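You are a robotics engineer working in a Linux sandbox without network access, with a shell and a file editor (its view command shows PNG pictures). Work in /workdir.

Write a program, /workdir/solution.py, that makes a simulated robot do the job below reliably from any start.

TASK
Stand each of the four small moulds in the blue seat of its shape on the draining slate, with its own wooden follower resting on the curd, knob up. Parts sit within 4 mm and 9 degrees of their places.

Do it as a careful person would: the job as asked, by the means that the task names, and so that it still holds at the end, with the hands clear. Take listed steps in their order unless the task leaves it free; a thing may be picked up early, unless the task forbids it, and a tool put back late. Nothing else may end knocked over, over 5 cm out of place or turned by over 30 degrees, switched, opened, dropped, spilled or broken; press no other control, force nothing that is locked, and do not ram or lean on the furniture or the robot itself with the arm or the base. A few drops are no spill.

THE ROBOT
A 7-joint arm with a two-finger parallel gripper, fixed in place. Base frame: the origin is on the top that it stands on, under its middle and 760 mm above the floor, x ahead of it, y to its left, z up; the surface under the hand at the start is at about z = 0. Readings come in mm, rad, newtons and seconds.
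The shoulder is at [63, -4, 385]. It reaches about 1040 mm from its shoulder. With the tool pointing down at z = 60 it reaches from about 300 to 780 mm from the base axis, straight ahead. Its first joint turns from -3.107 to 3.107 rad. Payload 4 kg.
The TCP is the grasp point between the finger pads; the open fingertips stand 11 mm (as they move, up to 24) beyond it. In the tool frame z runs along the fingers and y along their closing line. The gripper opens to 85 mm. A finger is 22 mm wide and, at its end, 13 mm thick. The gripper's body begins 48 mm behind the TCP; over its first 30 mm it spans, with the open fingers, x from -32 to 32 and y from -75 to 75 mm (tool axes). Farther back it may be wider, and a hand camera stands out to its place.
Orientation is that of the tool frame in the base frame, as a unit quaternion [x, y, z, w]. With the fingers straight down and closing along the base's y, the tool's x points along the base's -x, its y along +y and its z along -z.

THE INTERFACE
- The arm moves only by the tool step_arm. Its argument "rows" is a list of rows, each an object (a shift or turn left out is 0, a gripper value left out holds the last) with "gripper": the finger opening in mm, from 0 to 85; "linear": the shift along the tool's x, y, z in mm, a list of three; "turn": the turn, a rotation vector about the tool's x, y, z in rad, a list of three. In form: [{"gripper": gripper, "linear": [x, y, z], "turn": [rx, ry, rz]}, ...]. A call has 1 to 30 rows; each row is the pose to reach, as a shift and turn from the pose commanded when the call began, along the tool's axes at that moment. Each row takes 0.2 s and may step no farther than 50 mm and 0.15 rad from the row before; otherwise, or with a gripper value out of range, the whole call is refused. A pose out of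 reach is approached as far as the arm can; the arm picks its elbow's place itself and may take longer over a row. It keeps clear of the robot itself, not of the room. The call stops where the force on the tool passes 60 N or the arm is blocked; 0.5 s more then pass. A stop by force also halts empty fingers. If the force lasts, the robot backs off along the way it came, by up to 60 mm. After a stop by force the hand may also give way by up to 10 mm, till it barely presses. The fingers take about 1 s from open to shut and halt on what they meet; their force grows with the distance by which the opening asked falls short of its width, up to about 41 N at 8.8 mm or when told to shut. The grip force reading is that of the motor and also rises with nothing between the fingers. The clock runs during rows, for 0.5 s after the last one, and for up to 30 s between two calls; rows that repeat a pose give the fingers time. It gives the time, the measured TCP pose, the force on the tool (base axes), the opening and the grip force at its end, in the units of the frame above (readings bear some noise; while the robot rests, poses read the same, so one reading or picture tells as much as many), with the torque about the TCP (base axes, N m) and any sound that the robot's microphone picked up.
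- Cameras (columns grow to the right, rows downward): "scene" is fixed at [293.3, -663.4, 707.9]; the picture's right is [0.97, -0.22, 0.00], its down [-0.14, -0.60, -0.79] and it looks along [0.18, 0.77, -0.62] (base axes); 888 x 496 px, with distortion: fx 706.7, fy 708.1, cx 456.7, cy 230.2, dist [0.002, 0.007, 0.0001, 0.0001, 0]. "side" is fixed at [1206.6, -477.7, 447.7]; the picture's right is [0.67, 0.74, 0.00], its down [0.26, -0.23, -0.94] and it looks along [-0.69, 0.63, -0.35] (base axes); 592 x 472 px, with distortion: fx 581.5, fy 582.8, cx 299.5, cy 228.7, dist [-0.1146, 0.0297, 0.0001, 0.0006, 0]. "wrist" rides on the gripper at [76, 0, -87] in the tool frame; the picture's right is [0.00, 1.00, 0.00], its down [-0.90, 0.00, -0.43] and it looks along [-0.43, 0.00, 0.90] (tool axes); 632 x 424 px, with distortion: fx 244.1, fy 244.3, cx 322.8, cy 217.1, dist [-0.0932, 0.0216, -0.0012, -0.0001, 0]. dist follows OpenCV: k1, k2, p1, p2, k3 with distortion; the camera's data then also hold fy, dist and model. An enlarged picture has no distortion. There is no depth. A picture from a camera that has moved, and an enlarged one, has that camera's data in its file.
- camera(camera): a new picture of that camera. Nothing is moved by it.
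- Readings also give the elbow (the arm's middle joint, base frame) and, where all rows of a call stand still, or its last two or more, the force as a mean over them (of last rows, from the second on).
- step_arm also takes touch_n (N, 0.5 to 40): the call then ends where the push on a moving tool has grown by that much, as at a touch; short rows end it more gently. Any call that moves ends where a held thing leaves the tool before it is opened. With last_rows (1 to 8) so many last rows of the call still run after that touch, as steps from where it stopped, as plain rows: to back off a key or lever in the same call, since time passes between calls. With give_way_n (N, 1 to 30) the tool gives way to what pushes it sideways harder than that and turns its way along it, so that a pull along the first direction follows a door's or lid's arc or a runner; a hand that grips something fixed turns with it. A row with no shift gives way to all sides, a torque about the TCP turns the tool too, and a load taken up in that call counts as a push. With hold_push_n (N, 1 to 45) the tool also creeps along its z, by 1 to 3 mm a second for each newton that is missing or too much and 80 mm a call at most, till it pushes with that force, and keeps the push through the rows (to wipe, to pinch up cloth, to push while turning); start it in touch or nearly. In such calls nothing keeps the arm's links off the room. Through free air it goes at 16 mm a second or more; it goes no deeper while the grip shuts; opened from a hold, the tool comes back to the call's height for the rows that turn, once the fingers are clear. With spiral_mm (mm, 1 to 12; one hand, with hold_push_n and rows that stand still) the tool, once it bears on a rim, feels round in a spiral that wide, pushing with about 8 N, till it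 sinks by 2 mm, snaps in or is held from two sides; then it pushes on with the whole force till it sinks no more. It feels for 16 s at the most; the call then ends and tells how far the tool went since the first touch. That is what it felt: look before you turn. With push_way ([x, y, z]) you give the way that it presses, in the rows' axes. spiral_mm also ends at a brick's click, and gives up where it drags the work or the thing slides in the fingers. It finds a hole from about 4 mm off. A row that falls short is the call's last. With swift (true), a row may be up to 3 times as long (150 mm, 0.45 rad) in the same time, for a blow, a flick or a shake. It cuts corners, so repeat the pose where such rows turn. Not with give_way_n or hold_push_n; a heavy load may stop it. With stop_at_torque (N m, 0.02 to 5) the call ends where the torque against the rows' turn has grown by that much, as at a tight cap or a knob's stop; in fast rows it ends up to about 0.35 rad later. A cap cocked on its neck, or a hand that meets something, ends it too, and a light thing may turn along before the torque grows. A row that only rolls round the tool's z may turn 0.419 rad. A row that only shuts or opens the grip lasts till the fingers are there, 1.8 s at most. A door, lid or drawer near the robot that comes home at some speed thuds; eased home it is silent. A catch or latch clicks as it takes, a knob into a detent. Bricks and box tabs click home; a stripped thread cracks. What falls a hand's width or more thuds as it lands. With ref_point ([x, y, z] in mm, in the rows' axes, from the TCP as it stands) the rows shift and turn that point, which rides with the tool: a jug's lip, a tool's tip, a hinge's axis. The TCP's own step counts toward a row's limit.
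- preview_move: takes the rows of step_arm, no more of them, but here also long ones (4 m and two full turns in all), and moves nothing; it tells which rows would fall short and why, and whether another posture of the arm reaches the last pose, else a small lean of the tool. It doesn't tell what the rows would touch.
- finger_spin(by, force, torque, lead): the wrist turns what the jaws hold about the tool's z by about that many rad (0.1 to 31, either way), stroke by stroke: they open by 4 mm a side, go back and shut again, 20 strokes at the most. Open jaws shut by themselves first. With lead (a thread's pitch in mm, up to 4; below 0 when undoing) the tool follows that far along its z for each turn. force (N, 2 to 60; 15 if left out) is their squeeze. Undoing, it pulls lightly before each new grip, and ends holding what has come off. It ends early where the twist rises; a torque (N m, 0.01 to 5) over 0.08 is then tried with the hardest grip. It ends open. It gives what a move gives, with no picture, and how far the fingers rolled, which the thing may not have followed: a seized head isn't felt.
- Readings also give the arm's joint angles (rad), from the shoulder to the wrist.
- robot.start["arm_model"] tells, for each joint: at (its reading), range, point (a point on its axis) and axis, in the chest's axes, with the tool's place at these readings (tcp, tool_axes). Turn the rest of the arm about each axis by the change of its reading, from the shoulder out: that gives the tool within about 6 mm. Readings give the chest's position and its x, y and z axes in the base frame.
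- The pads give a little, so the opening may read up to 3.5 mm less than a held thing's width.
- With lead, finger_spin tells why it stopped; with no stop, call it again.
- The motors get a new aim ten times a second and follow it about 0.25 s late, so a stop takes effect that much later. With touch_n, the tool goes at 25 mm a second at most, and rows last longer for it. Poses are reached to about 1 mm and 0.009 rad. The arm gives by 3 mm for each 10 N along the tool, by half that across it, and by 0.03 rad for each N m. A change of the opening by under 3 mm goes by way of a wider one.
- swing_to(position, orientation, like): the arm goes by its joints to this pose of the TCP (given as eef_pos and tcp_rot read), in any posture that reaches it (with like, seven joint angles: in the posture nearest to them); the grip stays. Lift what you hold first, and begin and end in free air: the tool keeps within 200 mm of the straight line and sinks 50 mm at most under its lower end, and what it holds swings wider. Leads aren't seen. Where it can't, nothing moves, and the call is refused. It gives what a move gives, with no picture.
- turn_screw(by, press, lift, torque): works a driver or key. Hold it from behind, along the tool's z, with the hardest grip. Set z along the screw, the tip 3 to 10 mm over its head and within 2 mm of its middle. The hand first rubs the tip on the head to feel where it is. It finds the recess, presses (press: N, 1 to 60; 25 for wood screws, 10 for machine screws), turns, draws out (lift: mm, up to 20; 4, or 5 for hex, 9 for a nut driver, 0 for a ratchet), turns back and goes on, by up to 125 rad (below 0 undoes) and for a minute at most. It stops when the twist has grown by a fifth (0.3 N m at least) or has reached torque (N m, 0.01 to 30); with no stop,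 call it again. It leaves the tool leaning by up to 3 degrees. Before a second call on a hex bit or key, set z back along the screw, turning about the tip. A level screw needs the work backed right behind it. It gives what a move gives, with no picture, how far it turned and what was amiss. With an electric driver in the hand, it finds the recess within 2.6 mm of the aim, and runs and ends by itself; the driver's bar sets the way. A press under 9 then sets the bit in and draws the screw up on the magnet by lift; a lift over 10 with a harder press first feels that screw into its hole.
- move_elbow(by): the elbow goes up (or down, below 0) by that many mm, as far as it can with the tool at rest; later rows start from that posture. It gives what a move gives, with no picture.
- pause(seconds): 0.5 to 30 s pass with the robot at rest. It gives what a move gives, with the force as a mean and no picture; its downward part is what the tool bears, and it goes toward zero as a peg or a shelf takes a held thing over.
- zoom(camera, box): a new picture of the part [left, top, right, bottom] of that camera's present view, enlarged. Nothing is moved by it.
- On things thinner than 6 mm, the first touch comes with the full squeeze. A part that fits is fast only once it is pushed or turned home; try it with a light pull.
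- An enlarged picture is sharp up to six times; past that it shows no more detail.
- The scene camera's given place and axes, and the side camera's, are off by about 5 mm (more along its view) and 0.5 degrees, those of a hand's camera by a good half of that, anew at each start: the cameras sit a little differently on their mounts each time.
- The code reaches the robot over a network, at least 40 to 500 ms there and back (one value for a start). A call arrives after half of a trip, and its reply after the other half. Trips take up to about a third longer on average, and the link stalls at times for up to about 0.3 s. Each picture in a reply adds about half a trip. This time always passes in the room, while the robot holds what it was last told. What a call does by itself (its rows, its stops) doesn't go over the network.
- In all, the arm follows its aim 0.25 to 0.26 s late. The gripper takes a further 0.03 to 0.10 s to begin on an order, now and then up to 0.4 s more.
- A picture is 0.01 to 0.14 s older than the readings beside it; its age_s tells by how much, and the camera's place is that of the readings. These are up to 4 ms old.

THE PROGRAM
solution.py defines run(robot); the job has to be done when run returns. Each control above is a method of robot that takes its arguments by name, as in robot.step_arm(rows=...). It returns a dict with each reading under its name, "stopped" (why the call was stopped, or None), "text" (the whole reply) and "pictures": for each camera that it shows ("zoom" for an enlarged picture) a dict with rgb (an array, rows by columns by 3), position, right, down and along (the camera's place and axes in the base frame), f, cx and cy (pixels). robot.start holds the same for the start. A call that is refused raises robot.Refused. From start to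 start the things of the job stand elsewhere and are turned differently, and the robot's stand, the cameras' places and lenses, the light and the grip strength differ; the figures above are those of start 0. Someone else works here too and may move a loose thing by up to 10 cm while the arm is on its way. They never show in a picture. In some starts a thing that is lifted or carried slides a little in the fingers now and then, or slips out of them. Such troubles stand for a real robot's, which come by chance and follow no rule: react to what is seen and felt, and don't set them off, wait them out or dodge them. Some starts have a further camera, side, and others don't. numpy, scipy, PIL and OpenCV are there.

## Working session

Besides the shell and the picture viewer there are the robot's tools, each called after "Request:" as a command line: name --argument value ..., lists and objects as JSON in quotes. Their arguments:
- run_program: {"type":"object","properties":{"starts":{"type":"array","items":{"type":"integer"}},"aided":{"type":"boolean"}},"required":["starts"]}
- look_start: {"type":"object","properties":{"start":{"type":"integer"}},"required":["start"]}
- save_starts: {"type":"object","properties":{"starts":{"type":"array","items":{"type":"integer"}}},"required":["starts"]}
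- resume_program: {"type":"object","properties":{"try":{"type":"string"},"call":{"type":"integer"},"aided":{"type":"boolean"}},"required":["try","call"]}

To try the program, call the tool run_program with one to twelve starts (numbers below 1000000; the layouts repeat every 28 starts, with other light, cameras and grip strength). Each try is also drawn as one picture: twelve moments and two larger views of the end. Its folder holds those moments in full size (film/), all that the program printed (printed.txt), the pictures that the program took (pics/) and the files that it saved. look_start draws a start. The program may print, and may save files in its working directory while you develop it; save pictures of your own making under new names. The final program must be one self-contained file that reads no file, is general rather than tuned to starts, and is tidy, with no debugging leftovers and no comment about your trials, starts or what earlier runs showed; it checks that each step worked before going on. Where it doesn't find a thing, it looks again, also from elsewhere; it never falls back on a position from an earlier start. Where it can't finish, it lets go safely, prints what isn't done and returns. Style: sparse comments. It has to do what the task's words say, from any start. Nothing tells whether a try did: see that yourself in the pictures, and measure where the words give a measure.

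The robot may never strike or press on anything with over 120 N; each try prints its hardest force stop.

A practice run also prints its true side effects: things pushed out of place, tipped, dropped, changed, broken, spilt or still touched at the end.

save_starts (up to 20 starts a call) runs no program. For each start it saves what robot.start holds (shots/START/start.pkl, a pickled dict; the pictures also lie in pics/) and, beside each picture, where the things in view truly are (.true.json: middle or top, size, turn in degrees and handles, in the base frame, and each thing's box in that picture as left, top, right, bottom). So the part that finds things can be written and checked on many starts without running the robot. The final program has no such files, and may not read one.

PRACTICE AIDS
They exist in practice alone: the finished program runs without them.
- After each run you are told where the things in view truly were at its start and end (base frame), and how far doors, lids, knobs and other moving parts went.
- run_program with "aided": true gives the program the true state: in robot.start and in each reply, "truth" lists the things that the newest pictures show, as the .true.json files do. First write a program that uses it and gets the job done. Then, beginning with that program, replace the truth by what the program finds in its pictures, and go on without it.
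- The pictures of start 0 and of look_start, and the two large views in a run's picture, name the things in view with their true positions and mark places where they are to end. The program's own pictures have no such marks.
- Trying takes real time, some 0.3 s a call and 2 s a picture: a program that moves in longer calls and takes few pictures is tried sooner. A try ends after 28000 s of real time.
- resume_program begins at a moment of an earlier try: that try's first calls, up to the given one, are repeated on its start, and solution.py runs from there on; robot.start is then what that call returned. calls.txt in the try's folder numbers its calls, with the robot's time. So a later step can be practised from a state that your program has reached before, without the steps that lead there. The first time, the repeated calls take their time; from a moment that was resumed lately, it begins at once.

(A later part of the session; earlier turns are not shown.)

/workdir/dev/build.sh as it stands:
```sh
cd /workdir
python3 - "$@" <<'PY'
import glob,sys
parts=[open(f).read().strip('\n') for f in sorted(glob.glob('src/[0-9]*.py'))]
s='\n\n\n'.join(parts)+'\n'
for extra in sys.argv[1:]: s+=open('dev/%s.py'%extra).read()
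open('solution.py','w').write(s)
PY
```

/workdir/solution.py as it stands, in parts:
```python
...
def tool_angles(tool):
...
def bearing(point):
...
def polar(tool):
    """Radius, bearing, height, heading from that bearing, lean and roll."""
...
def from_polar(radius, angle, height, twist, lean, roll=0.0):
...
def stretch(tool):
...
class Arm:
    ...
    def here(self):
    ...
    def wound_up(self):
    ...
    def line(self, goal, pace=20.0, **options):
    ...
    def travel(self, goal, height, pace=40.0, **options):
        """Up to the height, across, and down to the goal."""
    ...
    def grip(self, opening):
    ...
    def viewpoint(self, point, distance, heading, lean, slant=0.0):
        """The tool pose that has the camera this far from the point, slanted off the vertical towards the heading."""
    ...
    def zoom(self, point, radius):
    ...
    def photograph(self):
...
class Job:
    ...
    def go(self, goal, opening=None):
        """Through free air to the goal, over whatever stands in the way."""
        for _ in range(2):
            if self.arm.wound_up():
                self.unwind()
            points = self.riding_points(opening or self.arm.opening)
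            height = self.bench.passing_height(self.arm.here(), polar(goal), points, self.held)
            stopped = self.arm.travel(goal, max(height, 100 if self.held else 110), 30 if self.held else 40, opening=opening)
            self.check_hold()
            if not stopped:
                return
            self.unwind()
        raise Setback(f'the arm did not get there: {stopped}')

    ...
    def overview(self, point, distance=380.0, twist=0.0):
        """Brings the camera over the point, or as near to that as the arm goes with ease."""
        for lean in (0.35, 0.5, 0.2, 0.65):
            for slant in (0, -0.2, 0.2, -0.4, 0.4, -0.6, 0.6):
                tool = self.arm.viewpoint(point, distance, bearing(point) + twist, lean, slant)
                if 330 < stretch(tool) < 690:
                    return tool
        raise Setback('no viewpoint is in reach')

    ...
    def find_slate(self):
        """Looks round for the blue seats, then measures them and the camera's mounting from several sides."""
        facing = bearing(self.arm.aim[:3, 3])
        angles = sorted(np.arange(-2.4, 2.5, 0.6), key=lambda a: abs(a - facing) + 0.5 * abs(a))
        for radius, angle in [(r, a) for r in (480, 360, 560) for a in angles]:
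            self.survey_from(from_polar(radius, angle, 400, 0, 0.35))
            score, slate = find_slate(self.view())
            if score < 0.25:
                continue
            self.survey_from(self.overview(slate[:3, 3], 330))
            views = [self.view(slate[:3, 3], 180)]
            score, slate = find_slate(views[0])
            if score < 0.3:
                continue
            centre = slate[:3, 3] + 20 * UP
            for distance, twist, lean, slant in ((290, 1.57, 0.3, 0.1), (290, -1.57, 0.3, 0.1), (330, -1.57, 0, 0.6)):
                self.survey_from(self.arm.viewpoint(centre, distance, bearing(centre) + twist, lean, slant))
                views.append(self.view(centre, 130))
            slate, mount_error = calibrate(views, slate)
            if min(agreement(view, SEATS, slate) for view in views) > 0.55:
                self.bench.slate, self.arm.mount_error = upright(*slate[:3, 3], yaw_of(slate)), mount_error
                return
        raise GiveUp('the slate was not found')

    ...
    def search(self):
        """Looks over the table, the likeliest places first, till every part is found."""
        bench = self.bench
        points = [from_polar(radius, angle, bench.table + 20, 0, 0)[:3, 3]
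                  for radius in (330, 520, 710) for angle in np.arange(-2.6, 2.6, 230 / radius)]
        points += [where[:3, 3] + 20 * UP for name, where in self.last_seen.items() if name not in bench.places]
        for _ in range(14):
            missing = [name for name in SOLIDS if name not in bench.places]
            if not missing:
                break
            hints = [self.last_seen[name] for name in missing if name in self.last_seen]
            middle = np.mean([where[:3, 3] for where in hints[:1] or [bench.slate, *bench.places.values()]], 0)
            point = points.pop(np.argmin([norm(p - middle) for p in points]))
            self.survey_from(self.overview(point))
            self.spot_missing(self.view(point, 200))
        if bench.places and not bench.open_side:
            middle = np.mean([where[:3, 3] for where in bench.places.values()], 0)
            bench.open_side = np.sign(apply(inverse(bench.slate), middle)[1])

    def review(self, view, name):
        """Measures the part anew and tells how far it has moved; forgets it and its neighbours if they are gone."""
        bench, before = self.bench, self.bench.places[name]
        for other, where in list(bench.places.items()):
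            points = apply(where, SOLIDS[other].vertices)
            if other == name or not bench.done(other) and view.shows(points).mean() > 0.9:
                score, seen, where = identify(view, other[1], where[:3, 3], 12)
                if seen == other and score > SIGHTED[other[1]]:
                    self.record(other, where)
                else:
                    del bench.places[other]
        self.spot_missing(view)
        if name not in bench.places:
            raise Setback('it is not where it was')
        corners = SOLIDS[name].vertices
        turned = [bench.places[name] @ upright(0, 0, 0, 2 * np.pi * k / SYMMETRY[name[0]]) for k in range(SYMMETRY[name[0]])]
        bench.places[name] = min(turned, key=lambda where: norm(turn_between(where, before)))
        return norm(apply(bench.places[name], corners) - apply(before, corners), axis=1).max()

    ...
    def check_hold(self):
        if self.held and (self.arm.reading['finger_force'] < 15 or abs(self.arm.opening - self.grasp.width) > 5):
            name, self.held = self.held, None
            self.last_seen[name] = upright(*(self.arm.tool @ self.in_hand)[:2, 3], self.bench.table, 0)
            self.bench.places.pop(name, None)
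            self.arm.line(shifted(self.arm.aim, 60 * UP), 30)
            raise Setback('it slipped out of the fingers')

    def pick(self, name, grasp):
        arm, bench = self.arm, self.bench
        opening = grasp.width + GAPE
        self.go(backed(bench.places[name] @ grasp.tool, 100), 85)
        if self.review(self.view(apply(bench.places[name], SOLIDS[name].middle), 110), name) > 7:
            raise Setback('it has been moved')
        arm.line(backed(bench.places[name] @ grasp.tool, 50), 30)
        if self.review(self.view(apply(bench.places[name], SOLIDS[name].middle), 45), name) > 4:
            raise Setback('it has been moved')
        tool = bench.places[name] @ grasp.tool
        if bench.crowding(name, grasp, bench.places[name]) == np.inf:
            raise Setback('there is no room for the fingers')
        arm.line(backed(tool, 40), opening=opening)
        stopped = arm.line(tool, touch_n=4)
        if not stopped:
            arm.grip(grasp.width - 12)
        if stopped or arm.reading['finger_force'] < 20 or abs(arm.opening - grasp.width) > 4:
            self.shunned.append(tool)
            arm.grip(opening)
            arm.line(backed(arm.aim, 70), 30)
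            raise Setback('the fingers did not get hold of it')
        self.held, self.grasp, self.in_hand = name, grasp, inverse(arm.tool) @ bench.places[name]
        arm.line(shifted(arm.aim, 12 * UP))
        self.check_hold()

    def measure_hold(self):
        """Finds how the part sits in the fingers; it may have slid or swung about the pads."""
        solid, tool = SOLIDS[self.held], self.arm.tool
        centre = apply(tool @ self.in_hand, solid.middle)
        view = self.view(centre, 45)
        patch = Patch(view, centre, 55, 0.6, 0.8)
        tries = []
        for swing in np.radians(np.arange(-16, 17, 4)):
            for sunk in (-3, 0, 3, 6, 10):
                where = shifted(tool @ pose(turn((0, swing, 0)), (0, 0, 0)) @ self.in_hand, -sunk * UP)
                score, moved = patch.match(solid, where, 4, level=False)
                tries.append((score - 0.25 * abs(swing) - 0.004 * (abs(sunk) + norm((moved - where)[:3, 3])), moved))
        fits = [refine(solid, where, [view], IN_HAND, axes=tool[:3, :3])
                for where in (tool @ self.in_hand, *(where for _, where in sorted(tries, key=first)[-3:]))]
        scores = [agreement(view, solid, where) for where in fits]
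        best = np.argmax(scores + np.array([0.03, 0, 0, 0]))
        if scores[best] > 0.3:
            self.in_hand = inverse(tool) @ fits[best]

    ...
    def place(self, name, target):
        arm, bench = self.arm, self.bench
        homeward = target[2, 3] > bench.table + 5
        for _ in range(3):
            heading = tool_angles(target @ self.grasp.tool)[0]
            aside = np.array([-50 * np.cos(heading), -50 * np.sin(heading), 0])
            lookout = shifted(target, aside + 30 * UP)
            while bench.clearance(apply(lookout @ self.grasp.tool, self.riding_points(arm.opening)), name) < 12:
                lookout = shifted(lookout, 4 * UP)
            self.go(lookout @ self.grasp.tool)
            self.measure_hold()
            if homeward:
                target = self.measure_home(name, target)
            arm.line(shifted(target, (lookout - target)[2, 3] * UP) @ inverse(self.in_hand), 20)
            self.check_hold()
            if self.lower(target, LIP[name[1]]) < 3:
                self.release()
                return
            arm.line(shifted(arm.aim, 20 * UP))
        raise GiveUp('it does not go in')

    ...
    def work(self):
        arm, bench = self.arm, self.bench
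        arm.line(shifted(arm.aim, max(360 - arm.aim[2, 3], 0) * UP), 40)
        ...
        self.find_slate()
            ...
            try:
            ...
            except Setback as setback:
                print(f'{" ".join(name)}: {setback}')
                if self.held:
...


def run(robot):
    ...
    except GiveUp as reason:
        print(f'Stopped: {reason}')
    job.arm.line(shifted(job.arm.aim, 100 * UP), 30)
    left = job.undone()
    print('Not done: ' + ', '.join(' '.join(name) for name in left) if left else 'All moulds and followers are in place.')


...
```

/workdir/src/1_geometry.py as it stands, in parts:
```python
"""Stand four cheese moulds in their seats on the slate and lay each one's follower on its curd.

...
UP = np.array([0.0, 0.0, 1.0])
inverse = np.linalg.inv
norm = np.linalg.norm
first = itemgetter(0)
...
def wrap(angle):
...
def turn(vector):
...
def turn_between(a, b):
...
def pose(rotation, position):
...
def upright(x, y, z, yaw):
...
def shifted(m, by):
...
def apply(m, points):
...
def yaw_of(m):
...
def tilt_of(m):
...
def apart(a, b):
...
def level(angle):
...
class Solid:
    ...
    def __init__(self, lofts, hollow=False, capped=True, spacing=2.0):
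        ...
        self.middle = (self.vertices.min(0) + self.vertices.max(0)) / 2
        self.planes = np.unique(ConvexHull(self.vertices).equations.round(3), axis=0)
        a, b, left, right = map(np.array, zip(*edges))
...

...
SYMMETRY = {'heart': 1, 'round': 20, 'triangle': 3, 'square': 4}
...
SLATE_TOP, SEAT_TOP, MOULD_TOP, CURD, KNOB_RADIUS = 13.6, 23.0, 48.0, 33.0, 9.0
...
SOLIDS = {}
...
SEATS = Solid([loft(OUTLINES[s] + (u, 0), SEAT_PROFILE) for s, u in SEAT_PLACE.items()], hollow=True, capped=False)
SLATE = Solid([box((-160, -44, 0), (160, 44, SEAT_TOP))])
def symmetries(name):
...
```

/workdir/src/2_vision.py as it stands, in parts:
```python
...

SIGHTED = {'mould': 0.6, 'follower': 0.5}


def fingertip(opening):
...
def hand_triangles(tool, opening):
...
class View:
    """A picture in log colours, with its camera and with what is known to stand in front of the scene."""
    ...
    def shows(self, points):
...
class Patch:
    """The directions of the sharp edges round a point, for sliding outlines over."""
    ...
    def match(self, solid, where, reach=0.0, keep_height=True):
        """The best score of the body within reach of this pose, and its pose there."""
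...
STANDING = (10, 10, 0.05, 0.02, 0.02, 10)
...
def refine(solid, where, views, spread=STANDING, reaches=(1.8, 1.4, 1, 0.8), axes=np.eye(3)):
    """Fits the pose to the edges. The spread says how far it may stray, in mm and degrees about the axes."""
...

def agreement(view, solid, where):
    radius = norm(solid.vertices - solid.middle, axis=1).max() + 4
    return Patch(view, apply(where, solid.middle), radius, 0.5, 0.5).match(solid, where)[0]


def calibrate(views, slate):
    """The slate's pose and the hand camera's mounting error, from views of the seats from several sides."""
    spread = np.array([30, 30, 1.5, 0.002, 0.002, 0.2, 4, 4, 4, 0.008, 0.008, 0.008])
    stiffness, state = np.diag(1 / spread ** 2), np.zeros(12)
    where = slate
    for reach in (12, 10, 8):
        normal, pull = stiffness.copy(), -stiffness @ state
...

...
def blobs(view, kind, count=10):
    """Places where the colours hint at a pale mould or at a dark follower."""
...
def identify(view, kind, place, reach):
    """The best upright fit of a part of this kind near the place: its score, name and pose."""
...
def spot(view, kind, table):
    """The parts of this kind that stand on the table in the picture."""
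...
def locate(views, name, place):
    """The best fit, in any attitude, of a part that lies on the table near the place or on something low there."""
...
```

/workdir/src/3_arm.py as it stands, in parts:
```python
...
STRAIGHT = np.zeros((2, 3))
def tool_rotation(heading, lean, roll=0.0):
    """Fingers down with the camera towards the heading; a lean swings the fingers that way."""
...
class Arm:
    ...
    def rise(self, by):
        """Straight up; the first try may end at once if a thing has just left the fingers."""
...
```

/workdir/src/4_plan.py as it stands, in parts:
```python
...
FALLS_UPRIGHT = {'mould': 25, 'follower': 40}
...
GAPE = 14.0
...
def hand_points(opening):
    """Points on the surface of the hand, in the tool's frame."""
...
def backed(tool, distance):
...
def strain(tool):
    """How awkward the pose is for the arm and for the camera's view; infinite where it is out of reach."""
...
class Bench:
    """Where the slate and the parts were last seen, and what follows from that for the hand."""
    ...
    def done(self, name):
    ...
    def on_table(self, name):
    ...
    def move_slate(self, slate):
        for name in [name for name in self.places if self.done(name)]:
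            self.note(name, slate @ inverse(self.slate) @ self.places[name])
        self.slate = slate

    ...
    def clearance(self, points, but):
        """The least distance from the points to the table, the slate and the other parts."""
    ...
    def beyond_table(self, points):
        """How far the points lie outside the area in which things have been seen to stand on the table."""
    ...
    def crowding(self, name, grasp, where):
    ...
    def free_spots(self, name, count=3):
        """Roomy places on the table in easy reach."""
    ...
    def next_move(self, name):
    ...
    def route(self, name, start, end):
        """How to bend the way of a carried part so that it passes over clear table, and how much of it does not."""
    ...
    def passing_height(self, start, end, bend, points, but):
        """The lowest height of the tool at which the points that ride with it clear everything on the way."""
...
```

```bash
cd /workdir; cat > src/5_job.py <<'EOF'
# The job

LIP = {'mould': SEAT_TOP - SLATE_TOP, 'follower': MOULD_TOP - CURD}
IN_HAND = (4, 0.7, 4, 0.7, 6, 4)
SEATED = {'mould': (10, 10, 5, 3, 3, 10), 'follower': (10, 10, 0.05, 3, 3, 10)}
CARRYING_HEIGHT = MOULD_TOP + 8


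class Setback(Exception):
    """A step went wrong; the job goes on from what is seen next."""


class Job:
    def __init__(self, robot):
        self.arm, self.bench = Arm(robot), Bench()
        self.scores = {}
        self.doubted = set()
        self.setbacks = Counter()
        self.held = self.grasp = self.in_hand = None

    # Moving and looking

    def riding_points(self, opening):
        points = hand_points(round(opening))
        if self.held:
            points = np.concatenate([points, apply(self.in_hand, SOLIDS[self.held].vertices)])
        return points

    def go(self, goal):
        """Through free air to the goal, over whatever stands in the way."""
        arm, bench = self.arm, self.bench
        if arm.wound_up() and not self.held:
            self.unwind()
        for _ in range(2):
            start, end = arm.here(), polar(goal)
            if self.held:
                bend, _ = bench.route(self.held, start, end)
                points = self.riding_points(arm.opening)
                hang = max(tool[2, 3] - apply(tool, points)[:, 2].min() for tool in (arm.aim, goal))
                height = max(bench.passing_height(start, end, bend, points, self.held), bench.table + CARRYING_HEIGHT + hang)
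                stopped = arm.travel(goal, height, 30, bend)
            else:
                height = max(bench.passing_height(start, end, STRAIGHT, hand_points(85), None), bench.table + 120)
                stopped = arm.travel(goal, height, opening=85)
            self.check_hold()
            if not stopped:
                return
            self.unwind()
        raise Setback(f'the arm did not get there ({stopped})')

    def unwind(self):
        radius, angle, _, twist, lean, roll = self.arm.here()
        self.arm.rise(260 - self.arm.aim[2, 3])
        self.check_hold()
        self.arm.swing(from_polar(np.clip(radius, 480, 600), angle, 260, np.clip(twist, -2, 2), lean, roll))
        self.check_hold()

    def view(self, point=None, radius=None, screens=()):
        picture = self.arm.photograph() if point is None else self.arm.zoom(point, radius)
        screens = [hand_triangles(self.arm.tool, self.arm.opening), *screens]
        return View(picture, self.arm.mount_error, np.concatenate(screens))

    def overview(self, point, distance=380.0, twist=0.0):
        """The tool pose that has the camera over the point, or as near to that as the arm goes with ease."""
        options = []
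        for lean, slant, turned in product((0.35, 0.5, 0.2, 0.65), np.arange(-0.6, 0.3, 0.15), (0, 0.8, -0.8, 1.6, -1.6)):
            tool = self.arm.viewpoint(point, distance, bearing(point) + twist + turned, lean, slant)
            if 330 < stretch(tool) < 685 and polar(tool)[0] > 200 and abs(polar(tool)[3]) < 2.3:
                options.append((abs(lean - 0.35) + 2 * abs(slant) + 0.3 * abs(turned), tool))
        if not options:
            raise Setback('no viewpoint is in reach')
        return min(options, key=first)[1]

    def survey_from(self, tool):
        if self.arm.wound_up() or self.arm.travel(tool, 260, opening=85):
            self.unwind()
            self.arm.travel(tool, 260, opening=85)

    # Finding things

    def find_slate(self):
        """Looks round for the blue seats, then measures them and the camera's mounting from several sides."""
        facing = bearing(self.arm.aim[:3, 3])
        angles = sorted(np.arange(-2.4, 2.5, 0.6), key=lambda a: abs(a - facing) + 0.5 * abs(a))
        for radius, angle in product((480, 360, 560), angles):
            self.survey_from(from_polar(radius, angle, 400, 0, 0.35))
            score, slate = find_slate(self.view())
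            if score < 0.25:
                continue
            self.survey_from(self.overview(slate[:3, 3], 330))
            views = [self.view(slate[:3, 3], 180)]
            score, slate = find_slate(views[0])
            if score < 0.3:
                continue
            centre = slate[:3, 3] + 20 * UP
            for distance, twist, lean, slant in ((290, 1.57, 0.3, 0.1), (290, -1.57, 0.3, 0.1), (330, -1.57, 0, 0.6)):
                self.survey_from(self.arm.viewpoint(centre, distance, bearing(centre) + twist, lean, slant))
                views.append(self.view(centre, 130))
            slate, mount_error = calibrate(views, slate)
            if np.median([agreement(view, SEATS, slate) for view in views]) > 0.5:
                self.bench.move_slate(upright(*slate[:3, 3], yaw_of(slate)))
                self.arm.mount_error = mount_error
                return True
        return False

    def missing(self):
        return [name for name in SOLIDS if name not in self.bench.places]

    def record(self, name, where, score=1.0):
        self.bench.note(name, where)
        self.scores[name] = score

    def forget(self, name, doubt=False):
        self.bench.places.pop(name, None)
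        if doubt:
            self.doubted.add(name)

    def spot_missing(self, view):
        """Records the parts that stand on the table in the picture; of two readings of a thing the better holds."""
        bench = self.bench
        for kind in sorted({kind for _, kind in set(self.missing()) - self.doubted}):
            for score, name, where in spot(view, kind, bench.table):
                rivals = [other for other, place in bench.places.items() if other == name or apart(place, where) < 30]
                clear = SLATE.distance(bench.slate, where[None, :3, 3] + 12 * UP) > 10
                if clear and name not in self.doubted and all(score > self.scores[other] for other in rivals):
                    for other in rivals:
                        del bench.places[other], bench.last_seen[other]
                    self.record(name, where, score)

    def examine(self, name, point):
        """Looks at the point from three sides for the part, however it may lie."""
        bench = self.bench
        place = np.r_[point[:2], bench.table]
        tool, views = self.overview(place + 30 * UP), []
        for aside in ((0, 130), (-140, 0), (0, -130)):
            self.survey_from(shifted(tool, turn(tool_angles(tool)[0] * UP)[:, :2] @ aside))
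            views.append(self.view(place + 30 * UP, 100, bench.screens()))
        score, where = locate(views, name, place)
        if score > LOCATED[name[1]]:
            if tilt_of(where) < 4:
                where = upright(*where[:2, 3], bench.table if where[2, 3] < bench.table + 4 else where[2, 3], yaw_of(where))
            self.doubted.discard(name)
            self.record(name, where)

    def suspects(self, view, name, tried):
        """Spots in the picture that no known part accounts for, the likeliest for this part first."""
        bench = self.bench
        known = [bench.middle(other) for other in bench.places if other[1] == name[1]] + tried
        points = [p for p in blobs(view, name[1]) if all(norm((p - other)[:2]) > 25 for other in known)]
        return [p for _, p in sorted(((norm(p - bench.middle(name)) + 15 * k, p) for k, p in enumerate(points)), key=first)]

    def search(self, twist):
        """Looks over the table, the likeliest places first, till every part is found."""
        bench = self.bench
        points = [from_polar(radius, angle, bench.table + 20, 0, 0)[:3, 3]
                  for radius in (290, 510, 730) for angle in np.arange(-2.6, 2.6, 220 / radius)]
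        points += [np.r_[bench.middle(name)[:2], bench.table + 20] for name in self.missing() if name in bench.last_seen]
        tried = {name: [] for name in SOLIDS}
        for _ in range(14):
            lost = [name for name in self.missing() if name in bench.last_seen]
            if not self.missing():
                break
            middle = bench.middle(lost[0]) if lost else np.mean([bench.slate, *bench.places.values()], 0)[:3, 3]
            point = points.pop(np.argmin([norm(p - middle) for p in points]))
            points = [p for p in points if norm(p - point) > 60]
            self.survey_from(self.overview(point, twist=twist))
            view = self.view(point, 200)
            self.spot_missing(view)
            for name in lost:
                for suspect in self.suspects(view, name, tried[name])[:2]:
                    if name not in bench.places and len(tried[name]) < 6:
                        tried[name].append(suspect)
                        self.examine(name, suspect)
        if bench.places and not bench.open_side:
            bench.open_side = np.sign((inverse(bench.slate) @ np.mean(list(bench.places.values()), 0))[1, 3])

    def remeasure(self, view, name):
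        """Finds a known part again near its place, or forgets it."""
        solid, before = SOLIDS[name], self.bench.places[name]
        if self.bench.on_table(name):
            score, seen, where = identify(view, name[1], before[:3, 3], 12)
            found = seen == name and score > SIGHTED[name[1]]
        else:
            where = track(view, solid, before, 5)
            found = agreement(view, solid, where) > LOCATED[name[1]] - 0.1
        if found:
            self.record(name, where)
        else:
            self.forget(name, doubt=self.setbacks[name] > 0 or not self.bench.on_table(name))

    def review(self, name, radius):
        """Measures the part and its neighbours anew, and tells how far it has moved."""
        bench, before = self.bench, self.bench.places[name]
        view = self.view(bench.middle(name), radius, bench.screens(name) if not bench.on_table(name) else ())
        for other, where in list(bench.places.items()):
            if other == name or bench.on_table(other) and view.shows(apply(where, SOLIDS[other].vertices)).mean() > 0.9:
                self.remeasure(view, other)
        self.spot_missing(view)
        if name not in bench.places:
            raise Setback('it is not where it was')
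        alike = [bench.places[name] @ upright(0, 0, 0, yaw) for yaw in symmetries(name)]
        self.record(name, min(alike, key=lambda where: norm(turn_between(where, before))))
        corners = SOLIDS[name].vertices
        return norm(apply(bench.places[name], corners) - apply(before, corners), axis=1).max()

    # Handling a part

    def holding(self):
        return self.arm.reading['finger_force'] > 8 and abs(self.arm.opening - self.grasp.width) < 7

    def check_hold(self):
        if self.held and not self.holding():
            name, self.held = self.held, None
            self.bench.last_seen[name] = self.arm.tool @ self.in_hand
            self.forget(name, doubt=True)
            self.arm.rise(70)
            raise Setback('it slipped out of the fingers')

    def pick(self, name, grasp):
        arm, bench = self.arm, self.bench
        opening = min(grasp.width + GAPE, 85)
        self.go(backed(bench.places[name] @ grasp.tool, 100))
        if self.review(name, 110) > 7:
            raise Setback('it has been moved')
        stopped = arm.line(backed(bench.places[name] @ grasp.tool, 55), 15, opening=opening)
        if self.review(name, 45) > 4:
            raise Setback('it has been moved')
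        tool = bench.places[name] @ grasp.tool
        if bench.crowding(name, grasp, bench.places[name]) == np.inf:
            raise Setback('there is no room for the fingers')
        self.grasp = grasp
        stopped = stopped or arm.line(backed(tool, 45)) or arm.line(tool, touch_n=4)
        if not stopped:
            arm.grip(grasp.width - 12)
        if stopped or not self.holding():
            arm.grip(opening)
            arm.line(backed(arm.aim, 70), 30)
            raise Setback('the fingers did not get hold of it')
        self.held, self.in_hand = name, inverse(arm.tool) @ bench.places[name]

    def measure_hold(self, reach):
        """Finds how the part sits in the fingers; it may have slid or swung about the pads."""
        solid, tool = SOLIDS[self.held], self.arm.tool
        centre = apply(tool @ self.in_hand, solid.middle)
        view = self.view(centre, 41 + reach)
        patch = Patch(view, centre, 51 + reach, 0.6, 0.8)
        tries = []
        for swing, sunk in product(np.radians(np.arange(-4, 5)) * reach, (-3, 0, 3, 6, 10)):
            where = shifted(tool @ pose(turn((0, swing, 0)), (0, 0, 0)) @ self.in_hand, -sunk * UP)
            score, moved = patch.match(solid, where, reach, keep_height=False)
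            tries.append((score - 0.25 * abs(swing) - 0.004 * (abs(sunk) + norm((moved - where)[:3, 3])), moved))
        fits = [refine(solid, where, [view], IN_HAND, axes=tool[:3, :3])
                for where in (tool @ self.in_hand, *(where for _, where in sorted(tries, key=first)[-3:]))]
        scores = [agreement(view, solid, where) for where in fits]
        best = np.argmax(scores + np.array([0.03, 0, 0, 0]))
        if scores[best] > 0.3:
            self.in_hand = inverse(tool) @ fits[best]

    def measure_home(self, name):
        """Measures the seat or the mould that is to take the held part; tells whether it is still there."""
        bench, mould = self.bench, (name[0], 'mould')
        held = apply(self.arm.tool @ self.in_hand, SOLIDS[name].triangles)
        if name == mould:
            view = self.view(bench.home(name)[:3, 3], 90, [held, *bench.screens(name)])
            slate = track(view, SEATS, bench.slate, 8, (10, 10, 0.05, 0.02, 0.02, 0.3))
            found = agreement(view, SEATS, slate) > 0.1
            if found:
                bench.move_slate(slate)
        else:
            view = self.view(bench.middle(mould), 50, [held])
            where = track(view, SOLIDS[mould], bench.places[mould], 5)
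            found = agreement(view, SOLIDS[mould], where) > 0.25
            if found:
                self.record(mould, where)
        return found

    def lower(self, target, above, below):
        """Lowers the held part till it bears, and tells how far it then stands above the target."""
        hand = inverse(self.in_hand)
        self.arm.line(shifted(target, above * UP) @ hand, 15)
        self.check_hold()
        self.arm.line(shifted(target, -below * UP) @ hand, touch_n=8)
        self.check_hold()
        return (self.arm.tool @ self.in_hand)[2, 3] - target[2, 3]

    def release(self):
        name, self.held = self.held, None
        self.record(name, self.arm.tool @ self.in_hand)
        self.arm.grip(self.grasp.width + 9)
        self.arm.line(backed(self.arm.aim, 35), 15)
        self.arm.line(backed(self.arm.aim, 60), 30, opening=85)

    def set_down(self, name, target):
        """Puts the held part down loose; where it comes to rest is left to the next search."""
        self.go(shifted(target, 22 * UP) @ inverse(self.in_hand))
        self.lower(target, 16, 12)
        self.release()
        self.forget(name, doubt=tilt_of(target) > FALLS_UPRIGHT[name[1]])

    def insert(self, name, target):
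        """Puts the held part home. If it does not go in, both are measured again from where more of them shows."""
        arm, bench, lip = self.arm, self.bench, LIP[name[1]]
        within = inverse(bench.home(name)) @ target
        for aside, reach in ((0, 4), (50, 4), (35, 9)):
            back = -aside * level(tool_angles(target @ self.grasp.tool)[0])
            lookout = shifted(target, back + (lip + 18) * UP) @ inverse(self.in_hand)
            while aside and bench.clearance(apply(lookout, self.riding_points(arm.opening)), name) < 12:
                lookout = shifted(lookout, 4 * UP)
            self.go(lookout)
            self.measure_hold(reach)
            if not self.measure_home(name):
                continue
            target = bench.home(name) @ within
            if aside:
                self.go(shifted(target, (lip + 12) * UP) @ inverse(self.in_hand))
            if self.lower(target, lip + 6, 7) < lip / 2:
                self.release()
                return
            arm.rise(20)
        raise Setback('it does not go in')

    def inspect(self, name, views):
        """Measures a part that has been put home, and forgets it if it is not there."""
        solid, home = SOLIDS[name], self.bench.home(name)
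        where = upright(*home[:3, 3], yaw_of(self.bench.places[name]))
        where = refine(solid, track(views[0], solid, where, 3), views, SEATED[name[1]])
        self.record(name, where)
        if np.mean([agreement(view, solid, where) for view in views]) < 0.4 or not self.bench.done(name):
            self.forget(name, doubt=True)
            raise Setback('it does not sit right')

    def move(self, name, plan):
        bench, source = self.bench, self.bench.places[name]
        try:
            self.pick(name, plan.grasp)
        except Setback:
            bench.shunned.append(source @ plan.grasp.tool)
            raise
        if apart(plan.target, bench.home(name)) > 5:
            return self.set_down(name, plan.target)
        try:
            self.insert(name, plan.target)
        except Setback:
            if self.held:
                self.set_down(name, bench.places[name])
            raise
        self.inspect(name, [self.view(bench.middle(name), 50, bench.screens(name))])

    def choose(self):
        """The next part and its move: first what lies astray, then the moulds, and of those the easiest."""
        bench, options = self.bench, []
        for name in self.undone():
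            if name in bench.places and self.setbacks[name] < 8:
                plan = bench.next_move(name)
                if plan.grasp:
                    ends = (polar(where @ plan.grasp.tool) for where in (bench.places[name], plan.target))
                    rank = 30 * bench.on_table(name) + 15 * (name[1] == 'follower') + 3 * self.setbacks[name]
                    options.append((rank + plan.cost + bench.route(name, *ends)[1] / 25, name, plan))
        return min(options, key=first, default=(0, None, None))[1:]

    def look_over(self):
        """Measures all that has been put home once more from two sides; tells whether it still sits right."""
        bench, shots = self.bench, []
        centre = bench.slate[:3, 3] + 50 * UP
        tool = self.overview(centre, 300)
        placed = [name for name in SOLIDS if bench.done(name)]
        for side in (-1, 1):
            self.survey_from(shifted(tool, side * 70 * tool[:3, 1]))
            shots.append({shape: self.view(bench.middle((shape, kind)) + 15 * UP, 55) for shape, kind in placed if kind == 'mould'})
        for name in placed:
            views = [shot[name[0]] for shot in shots]
            for view in views:
                view.screens = np.concatenate(bench.screens(name) or [view.screens])
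            try:
                self.inspect(name, views)
            except Setback as setback:
                self.report(name, setback)
        return all(bench.done(name) for name in placed)

    def undone(self):
        return [name for name in SOLIDS if not self.bench.done(name)]

    def report(self, name, setback):
        self.setbacks[name] += 1
        print(f'{" ".join(name)}: {setback}')

    def work(self):
        arm = self.arm
        arm.rise(360 - arm.aim[2, 3])
        arm.swing(from_polar(480, bearing(arm.aim[:3, 3]), 400, 0, 0.35))
        if not self.find_slate():
            raise Setback('the slate was not found')
        sought = set()
        for _ in range(45):
            if set(self.missing()) - sought:
                self.search(0.0)
                self.search(1.0)
            sought = set(self.missing())
            name, plan = self.choose()
            if not name:
                if self.look_over():
                    return
                continue
            try:
                self.move(name, plan)
            except Setback as setback:
                self.report(name, setback)
                self.let_go()

    def let_go(self):
        """Sets down what the fingers still hold, right where they are."""
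        if self.held:
            name, drop = self.held, apply(self.arm.tool @ self.in_hand, SOLIDS[self.held].vertices)[:, 2].min()
            self.arm.line(shifted(self.arm.aim, (self.bench.table - drop - 8) * UP), touch_n=8)
            self.release()
            self.forget(name, doubt=True)


def run(robot):
    job = Job(robot)
    try:
        job.work()
    except (Setback, robot.Refused) as reason:
        print(f'Stopped: {reason}')
    job.let_go()
    job.arm.rise(260 - job.arm.aim[2, 3])
    left = job.undone()
    print('Not done: ' + ', '.join(' '.join(name) for name in left) if left else 'All moulds and followers are in place.')
EOF
python3 - <<'EOF'
p='/workdir/src/2_vision.py'; s=open(p).read()
s=s.replace("SIGHTED = {'mould': 0.6, 'follower': 0.5}\n","SIGHTED = {'mould': 0.6, 'follower': 0.5}\nLOCATED = {'mould': 0.5, 'follower': 0.45}\n")
a=s.index("def agreement("); b=s.index("def calibrate")
s=s[:a]+'''def agreement(view, solid, where):
    return Patch(view, apply(where, solid.middle), solid.radius + 4, 0.5, 0.5).match(solid, where)[0]


def track(view, solid, where, reach, spread=STANDING):
    """The body's pose within reach of this one, at the same height and tilt."""
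    patch = Patch(view, apply(where, solid.middle), solid.radius + reach + 8, 0.7, 0.9)
    return refine(solid, patch.match(solid, where, reach)[1], [view], spread)


'''+s[b:]
open(p,'w').write(s)
p='/workdir/src/1_geometry.py'; s=open(p).read()
s=s.replace("        self.planes = np.unique","        self.radius = norm(self.vertices - self.middle, axis=1).max()\n        self.planes = np.unique")
open(p,'w').write(s)
p='/workdir/src/4_plan.py'; s=open(p).read()
s=s.replace('''        for name in [name for name in self.places if self.done(name)]:
            self.note(name, slate @ inverse(self.slate) @ self.places[name])
''','''        for name in [name for name in self.places if self.done(name)]:
            self.note(name, slate @ inverse(self.slate) @ self.places[name])
''')
open(p,'w').write(s)
EOF
cat > dev/spy.py <<'EOF'


import json, pickle, time, traceback
_run = run
def run(robot):
    T={}; log=[]; out=open('trace.txt','w'); state={}
    def say(*a): print('%6.1f'%state.get('t',0),*a,file=out,flush=True)
    globals().update(say=say,STATE=state,TRUTH=T)
    def note(r):
        state['t']=r.get('t',state.get('t',0))
        for t in r.get('truth') or []: T[t['name']]=dict(t,t=state['t'])
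    note(robot.start)
    class Spy:
        def __getattr__(s,n):
            f=getattr(robot,n)
            if n in ('start','Refused'): return f
            def g(**k):
                r=f(**k); note(r); state['n']=state.get('n',0)+1
                if n not in ('zoom','camera','preview_move'):
                    say('   #%d'%state['n'],n,len(k.get('rows',())),{a:b for a,b in k.items() if a not in ('rows','like','position','orientation')} or '',r['eef_pos'],'F',r['force'],'w',r['grip_width'],r['finger_force'],'j',np.round(r['joint angles'],1).tolist(),(r['stopped'] or '')[:70],r.get('sound') or '')
                return r
            return g
    def err(name,w):
        t=T.get(' '.join(name))
        if not t: return ''
        k=SYMMETRY[name[0]]; c=apply(w,SOLIDS[name].middle)
        return 'err %s yaw %.1f tilt %.1f/%s age %.0f'%((c-t['centre']).round(1).tolist(),np.degrees(wrap(k*(yaw_of(w)-np.radians(t['yaw'])))/k),tilt_of(w),t['tilt'],state['t']-t['t'])
    def hook(cls,n,after=None,before=None):
        f=getattr(cls,n) if cls else globals()[n]
        def g(*a,**k):
            if before: say(n,'<',before(*a,**k))
            try: r=f(*a,**k)
            except Exception as e: say(n,'!',repr(e)); raise
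            if after: say(n,'>',after(a[0],r,*a[1:],**k))
            return r
        setattr(cls,n,g) if cls else globals().update({n:g})
    def keep(self,v,*a,**k):
        p=dict(v.picture); p['png']=cv2.imencode('.jpg',p.pop('rgb'),[cv2.IMWRITE_JPEG_QUALITY,98])[1]
        log.append(dict(tag=traceback.extract_stack()[-3].name,t=state['t'],pic=p,tool=self.arm.tool,w=self.arm.opening,T=dict(T),mount=self.arm.mount_error,held=self.held,in_hand=self.in_hand,places=dict(self.bench.places),last=dict(self.bench.last_seen),slate=self.bench.slate,args=a[:2],note=state.get('note'),side=self.bench.open_side,feet=list(self.bench.footprints)))
        state['v']=v
        return '%d #%d %s'%(len(log)-1,state['n'],log[-1]['tag'])
    hook(Job,'view',keep)
    def rec(s,r,n,w,*a):
        who=traceback.extract_stack()[-3].name
        return '%s %s %s %s %s %s'%(who,'-'.join(n),w[:3,3].round(1).tolist(),'%.2f'%agreement(state['v'],SOLIDS[n],w) if who not in ('release',) else '',err(n,w),'DONE' if s.bench.done(n) else '')
    hook(Job,'record',rec)
    hook(Job,'forget',lambda s,r,n,doubt=False:(n,doubt))
    hook(Job,'move',before=lambda s,n,p:(n,'cost %.1f'%p.cost,polar(s.bench.places[n]@p.grasp.tool).round(2).tolist(),polar(p.target@p.grasp.tool).round(2).tolist(),float(round(p.grasp.width,1)),'tilt %.0f>%.0f'%(tilt_of(s.bench.places[n]),tilt_of(p.target))))
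    def pre(s,*a): state['ih']=s.in_hand; return ''
    def post(s,r,*a):
        d=s.in_hand@inverse(state['ih']); c=apply(state['ih'],SOLIDS[s.held].middle)
        return (apply(d,c)-c).round(1).tolist(),np.degrees(turn_between(np.eye(4),d)).round(1).tolist(),'%.2f'%agreement(state['v'],SOLIDS[s.held],s.arm.tool@s.in_hand),err(s.held,s.arm.tool@s.in_hand)
    hook(Job,'measure_hold',post,pre)
    def pre2(s,n): state['home']=s.bench.home(n); return ''
    def post2(s,r,n):
        h=s.bench.home(n); m=(n[0],'mould')
        return bool(r),(h-state['home'])[:3,3].round(1).tolist(),'%.2f'%np.degrees(wrap(yaw_of(h)-yaw_of(state['home']))),'%.2f'%(agreement(state['v'],SEATS,s.bench.slate) if n==m else agreement(state['v'],SOLIDS[m],s.bench.places[m]))
    hook(Job,'measure_home',post2,pre2)
    hook(Job,'lower',lambda s,r,*a:'%.1f'%r)
    hook(Job,'unwind',before=lambda s:'')
    hook(None,'locate',lambda v,r,n,p:(n,p.round().tolist(),'%.2f'%r[0],err(n,r[1]),'cpu %.0f'%time.process_time()))
    hook(Job,'find_slate',lambda s,r:(s.bench.slate[:3,3].round(1).tolist(),np.degrees(yaw_of(s.bench.slate)).round(1),s.arm.mount_error.round(3).tolist()))
    for n,a,b in EXTRA: hook(Job,n,a,b)
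    try: _run(Spy())
    except Exception: traceback.print_exc(file=out); print(traceback.format_exc()[-600:])
    say('TRUTH',json.dumps(T))
    say('end cpu %.0f'%time.process_time()); out.close()
    pickle.dump(log,open('log.pkl','wb'))
EXTRA=[]
EOF
cat > dev/tr.sh <<'EOF'
# usage: tr.sh RUN PATTERN BEFORE AFTER
sed 's/np.float64//g; s/stopped in row \([0-9]*\): the force on the tool changed.*/touch r\1/' /workdir/runs/$1/trace.txt | grep -v 'measure_ho.. <' | grep -v TRUTH | grep -m${5:-1} -B$3 -A$4 -E "$2" | cut -c1-180
EOF
sh dev/build.sh spy; python3 -c "
import solution"; cat dev/t_plan.py
```

```text
from t_parts import *
import json,glob
def layout(n):
    T={}
    for f in glob.glob(f'/workdir/shots/{n}/pics/*.true.json'):
        for t in json.load(open(f))['things']: T[t['name']]=t
    b=Bench()
    t=T.get('draining slate',dict(centre=[356,-556] if n in (7,14,20,21,26) else [532,186],yaw=135))
    b.slate=upright(*t['centre'][:2],0,np.radians(t['yaw'])); b.open_side=-1
    for k in SOLIDS:
        if ' '.join(k) in T: b.note(k,true_pose(T[' '.join(k)],k,0))
    return b
if __name__=='__main__':
  for n in range(int(sys.argv[1]),28,2):
    b=layout(n); out=[]; t0=time.time()
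    for _ in range(14):
        todo=[k for k in b.places if not b.done(k) and (k[1]=='mould' or b.done((k[0],'mould')))]
        if not todo: break
        todo=[k for k in todo if k[1]=='mould'] or todo
        p,k=min(((b.next_move(k),k) for k in todo),key=lambda x:x[0].cost)
        if p.grasp is None: out.append('STUCK %s'%todo); break
        a,c=b.places[k]@p.grasp.tool,p.target@p.grasp.tool
        b.places[k]=p.target
        out.append('%s%s%s %.1f L%d t%d>%d s%d>%d'%(k[0][0],k[1][0],'' if b.done(k) else '*',p.cost,round(np.degrees(p.grasp.lean)),np.degrees(polar(a)[3]),np.degrees(polar(c)[3]),stretch(a),stretch(c)))
    print(n,len(b.places),'|'.join(o for o in out if 'STUCK' in o or float(o.split()[1])>3.5 or ' L0' not in o),'%.0fs'%(time.time()-t0),flush=True)
```

```bash
cd /workdir; cat > dev/drops.py <<'EOF'
_insert=Job.insert
DROPPED=set()
def _sab(self,name,target):
    rng=np.random.default_rng(abs(int(self.arm.robot.start['eef_pos'][0]*1000+self.arm.robot.start['pictures']['wrist']['f']*1e4))+list(SOLIDS).index(name))
    if name in DROPPED or rng.random()>SHARE: return _insert(self,name,target)
    DROPPED.add(name); b=self.bench; arm=self.arm
    mode=rng.choice(['slate','slate','slate','table','table','part'] if MODES is None else MODES)
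    out=b.open_side*b.slate[:3,1]; lip=LIP[name[1]]
    if mode=='slate':
        w=shifted(target,out*rng.uniform(0,55)+b.slate[:3,0]*rng.uniform(-20,20)+(lip+rng.uniform(15,30))*UP); tilt=0
    else:
        others=[n for n in b.places if n!=name and b.on_table(n) and b.beyond_table(b.middle(n))<-25]
        if mode=='part' and others:
            p=b.middle(others[rng.integers(len(others))])+rng.uniform(8,35)*level(rng.uniform(0,7)); tilt=0
        else:
            p=b.free_spots(name)[0]; tilt=rng.uniform(55,65)
        w=pose(target[:3,:3],np.r_[p[:2],b.table+58])
    tool=w@inverse(self.in_hand)
    if tilt:
        heading=bearing(p)+rng.uniform(-2.3,2.3); t0=tool_angles(tool)[1]
        for lean in np.radians([tilt,-tilt]):
            t=pose(tool_rotation(heading,np.clip(t0+lean,-1.2,1.2)),np.r_[p[:2],b.table+(90 if lean>0 else 130)])
            if strain(t)<np.inf: tool=t; break
    self.go(tool)
    say('DROP',name,mode,(arm.tool@self.in_hand)[:3,3].round().tolist(),round(tilt_of(arm.tool@self.in_hand)))
    arm.grip(min(85,self.grasp.width+25)); arm.robot.pause(seconds=0.5)
    self.check_hold()
Job.insert=_sab
SHARE=0.7; MODES=None
EOF
sh dev/build.sh spy drops
```

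```text
(no output)
```

Request:
run_program --starts '[0,2,5,12]' --aided true

```text
start 0: the program ran to its end; ended at 336 s after 120 calls; force stops 0; side effects: none; picture: runs/012_start0/film.png
truly, at the start (base frame, mm): heart mould middle [373.0, -14.0, 24.0], turned 96.0 degrees; heart follower middle [347.0, 113.0, 20.0], turned -21.0 degrees; round mould middle [478.0, 12.0, 24.0], turned 180.0 degrees; round follower middle [891.0, 106.0, 20.0], turned 100.0 degrees; triangle mould middle [642.0, 18.0, 24.0], turned 68.0 degrees; triangle follower middle [499.0, -69.0, 20.0], turned 25.0 degrees; square mould middle [769.0, 28.0, 24.0], turned -124.0 degrees; square follower middle [534.0, 91.0, 20.0], turned 40.0 degrees; kitchen scale tare button middle [655.0, -194.0, 19.0], slid to -0.0 (shut 0.0, open 2.0); draining slate middle [745.0, -92.0, 12.0], turned 180.0 degrees; wooden board middle [496.0, -292.0, 15.0], turned -164.0 degrees
truly, at the end (base frame, mm): heart mould middle [373.0, -14.0, 24.0], turned 96.0 degrees; heart follower middle [347.0, 113.0, 20.0], turned -21.0 degrees; round mould middle [478.0, 12.0, 24.0], turned 180.0 degrees; round follower middle [891.0, 106.0, 20.0], turned 100.0 degrees; triangle mould middle [647.0, 109.0, 24.0], turned 2.0 degrees; triangle follower middle [499.0, -69.0, 20.0], turned 25.0 degrees; square mould middle [585.0, 0.0, 26.0], turned -120.0 degrees; square follower middle [534.0, 91.0, 20.0], turned 40.0 degrees; draining slate middle [745.0, -92.0, 12.0], turned 180.0 degrees; kitchen scale tare button middle [655.0, -194.0, 19.0], slid to -0.0 (shut 0.0, open 2.0); kitchen scale middle [710.0, -280.0, 9.0], turned 180.0 degrees; wooden board middle [496.0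, -292.0, 15.0], turned -164.0 degrees; measuring jug middle [920.0, -250.0, 73.0], turned 20.0 degrees
truly, parts that move: kitchen scale tare button slides from 0 (shut) to 2 (open) mm: -0 at the start, -0 to -0 on the way, -0 at the end
triangle mould: it slipped out of the fingers
square mould: it slipped out of the fingers
Stopped: it found no way there; nothing moved
Not done: heart mould, heart follower, round mould, round follower, triangle mould, triangle follower, square mould, square follower

start 2: the program ran to its end; ended at 1779 s after 581 calls; force stops 0; side effects: follower square on the floor; picture: runs/012_start2/film.png
truly, at the start (base frame, mm): heart mould middle [281.0, 538.0, 24.0], turned -167.0 degrees; heart follower middle [479.0, 532.0, 20.0], turned -2.0 degrees; round mould middle [354.0, 437.0, 24.0], turned -99.0 degrees; round follower middle [645.0, 367.0, 20.0], turned 52.0 degrees; triangle mould middle [670.0, 218.0, 24.0], turned -109.0 degrees; triangle follower middle [709.0, 304.0, 20.0], turned 13.0 degrees; square mould middle [562.0, 308.0, 24.0], turned 104.0 degrees; square follower middle [502.0, 388.0, 20.0], turned 135.0 degrees; measuring jug middle [544.0, -50.0, 73.0], turned -25.0 degrees; draining slate middle [532.0, 186.0, 12.0], turned 135.0 degrees; kitchen scale middle [375.0, 78.0, 9.0], turned 135.0 degrees; kitchen scale tare button middle [397.0, 177.0, 19.0], slid to -0.0 (shut 0.0, open 2.0); ladle middle [746.0, -202.0, 44.0], turned 137.0 degrees; ricotta basket middle [435.0, -180.0, 36.0], turned 135.0 degrees; dial thermometer middle [280.0, -204.0, 6.0], turned -125.0 degrees
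truly, at the end (base frame, mm): heart mould middle [618.0, 105.0, 38.0], turned 135.0 degrees; heart follower middle [783.0, 103.0, 12.0], turned 179.0 degrees; round mould middle [561.0, 158.0, 38.0], turned 170.0 degrees; round follower middle [562.0, 158.0, 67.0], turned -101.0 degrees; triangle mould middle [502.0, 212.0, 38.0], turned 135.0 degrees; triangle follower middle [502.0, 213.0, 67.0], turned 135.0 degrees; square mould middle [448.0, 271.0, 38.0], turned 135.0 degrees; square follower middle [620.0, 539.0, -745.0], turned -93.0 degrees; measuring jug middle [544.0, -50.0, 73.0], turned -25.0 degrees; draining slate middle [532.0, 186.0, 12.0], turned 135.0 degrees; kitchen scale tare button middle [397.0, 177.0, 19.0], slid to -0.0 (shut 0.0, open 2.0); kitchen scale middle [375.0, 78.0, 9.0], turned 135.0 degrees; ricotta basket middle [435.0, -180.0, 36.0], turned 135.0 degrees; ladle middle [746.0, -202.0, 44.0], turned 137.0 degrees; dial thermometer middle [280.0, -204.0, 6.0], turned -125.0 degrees; wooden board middle [215.0, 220.0, 15.0], turned 151.0 degrees
truly, parts that move: kitchen scale tare button slides from 0 (shut) to 2 (open) mm: -0 at the start, -0 to -0 on the way, -0 at the end
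triangle mould: it is not where it was
round mould: it slipped out of the fingers
triangle mould: it slipped out of the fingers
heart mould: it slipped out of the fingers
heart mould: it slipped out of the fingers
heart mould: it slipped out of the fingers
triangle mould: it is not where it was
square follower: it slipped out of the fingers
square follower: the fingers did not get hold of it
square follower: the fingers did not get hold of it
square follower: there is no room for the fingers
round follower: it slipped out of the fingers
triangle follower: it slipped out of the fingers
heart follower: it slipped out of the fingers
square follower: it is not where it was
square follower: the fingers did not get hold of it
square follower: the fingers did not get hold of it
square follower: there is no room for the fingers
Not done: heart follower, square follower

start 5: the program ran to its end; ended at 1058 s after 345 calls; force stops 0; side effects: none; picture: runs/012_start5/film.png
truly, at the start (base frame, mm): heart mould middle [551.0, 359.0, 24.0], turned -83.0 degrees; heart follower middle [400.0, 360.0, 20.0], turned 64.0 degrees; round mould middle [327.0, 445.0, 24.0], turned -21.0 degrees; round follower middle [637.0, 307.0, 20.0], turned -50.0 degrees; triangle mould middle [600.0, 244.0, 24.0], turned 128.0 degrees; triangle follower middle [460.0, 404.0, 20.0], turned 145.0 degrees; square mould middle [721.0, 198.0, 24.0], turned -172.0 degrees; square follower middle [510.0, 506.0, 20.0], turned -41.0 degrees; paper cup of salt middle [16.0, 436.0, 40.0], turned -125.0 degrees; wooden board middle [215.0, 220.0, 15.0], turned 151.0 degrees; dough scraper middle [5.0, 262.0, 9.0], turned 132.0 degrees; dough scraper middle [-36.0, 281.0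, 6.0], turned -46.0 degrees; steel dish middle [-65.0, 593.0, 16.0], turned 135.0 degrees
truly, at the end (base frame, mm): heart mould middle [564.0, 368.0, 24.0], turned -83.0 degrees; heart follower middle [400.0, 360.0, 20.0], turned 64.0 degrees; round mould middle [560.0, 159.0, 38.0], turned -153.0 degrees; round follower middle [561.0, 159.0, 67.0], turned -63.0 degrees; triangle mould middle [568.0, 280.0, 25.0], turned -151.0 degrees; triangle follower middle [459.0, 400.0, 20.0], turned 154.0 degrees; square mould middle [507.0, 348.0, 24.0], turned 90.0 degrees; square follower middle [513.0, 509.0, 20.0], turned -35.0 degrees; measuring jug middle [544.0, -50.0, 73.0], turned -25.0 degrees; draining slate middle [532.0, 186.0, 12.0], turned 135.0 degrees; kitchen scale tare button middle [397.0, 177.0, 19.0], slid to -0.0 (shut 0.0, open 2.0); kitchen scale middle [375.0, 78.0, 9.0], turned 135.0 degrees; ricotta basket middle [435.0, -180.0, 36.0], turned 135.0 degrees; ladle middle [746.0, -202.0, 44.0], turned 137.0 degrees; dial thermometer middle [280.0, -204.0, 6.0], turned -125.0 degrees; wooden board middle [215.0, 220.0, 15.0], turned 151.0 degrees
truly, parts that move: kitchen scale tare button slides from 0 (shut) to 2 (open) mm: -0 at the start, -0 to -0 on the way, -0 at the end
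triangle mould: it slipped out of the fingers
triangle mould: it is not where it was
square mould: it slipped out of the fingers
heart mould: it is not where it was
heart mould: it is not where it was
heart mould: it is not where it was
heart mould: it is not where it was
heart mould: it is not where it was
heart mould: it is not where it was
heart mould: the arm did not get there (fell short)
heart mould: the arm did not get there (fell short)
round mould: it slipped out of the fingers
round follower: the arm did not get there (fell short)
Not done: heart mould, heart follower, triangle mould, triangle follower, square mould, square follower

start 12: the program ran to its end; ended at 204 s after 69 calls; force stops 0; side effects: none; picture: runs/012_start12/film.png
truly, at the start (base frame, mm): heart mould middle [488.0, 64.0, 24.0], turned 118.0 degrees; heart follower middle [358.0, 128.0, 20.0], turned 14.0 degrees; round mould middle [693.0, 105.0, 24.0], turned -24.0 degrees; round follower middle [777.0, 29.0, 20.0], turned 106.0 degrees; triangle mould middle [910.0, -37.0, 24.0], turned 62.0 degrees; triangle follower middle [466.0, -72.0, 20.0], turned 68.0 degrees; square mould middle [605.0, 36.0, 24.0], turned 81.0 degrees; square follower middle [299.0, 34.0, 20.0], turned -86.0 degrees; draining slate middle [695.0, -92.0, 12.0], turned 180.0 degrees; kitchen scale tare button middle [605.0, -194.0, 19.0], slid to -0.0 (shut 0.0, open 2.0)
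truly, at the end (base frame, mm): heart mould middle [488.0, 64.0, 24.0], turned 118.0 degrees; heart follower middle [358.0, 128.0, 20.0], turned 14.0 degrees; round mould middle [693.0, 105.0, 24.0], turned -24.0 degrees; round follower middle [777.0, 29.0, 20.0], turned 106.0 degrees; triangle mould middle [910.0, -37.0, 24.0], turned 62.0 degrees; triangle follower middle [466.0, -72.0, 20.0], turned 68.0 degrees; square mould middle [586.0, 105.0, 26.0], turned 150.0 degrees; square follower middle [299.0, 34.0, 20.0], turned -86.0 degrees; draining slate middle [695.0, -92.0, 12.0], turned 180.0 degrees; kitchen scale tare button middle [605.0, -194.0, 19.0], slid to -0.0 (shut 0.0, open 2.0); kitchen scale middle [660.0, -280.0, 9.0], turned 180.0 degrees; measuring jug middle [870.0, -250.0, 73.0], turned 20.0 degrees
truly, parts that move: kitchen scale tare button slides from 0 (shut) to 2 (open) mm: -0 at the start, -0 to -0 on the way, -0 at the end
square mould: it slipped out of the fingers
square mould: the arm did not get there (fell short)
Stopped: it found no way there; nothing moved
Not done: heart mould, heart follower, round mould, round follower, triangle mould, triangle follower, square mould, square follower
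```

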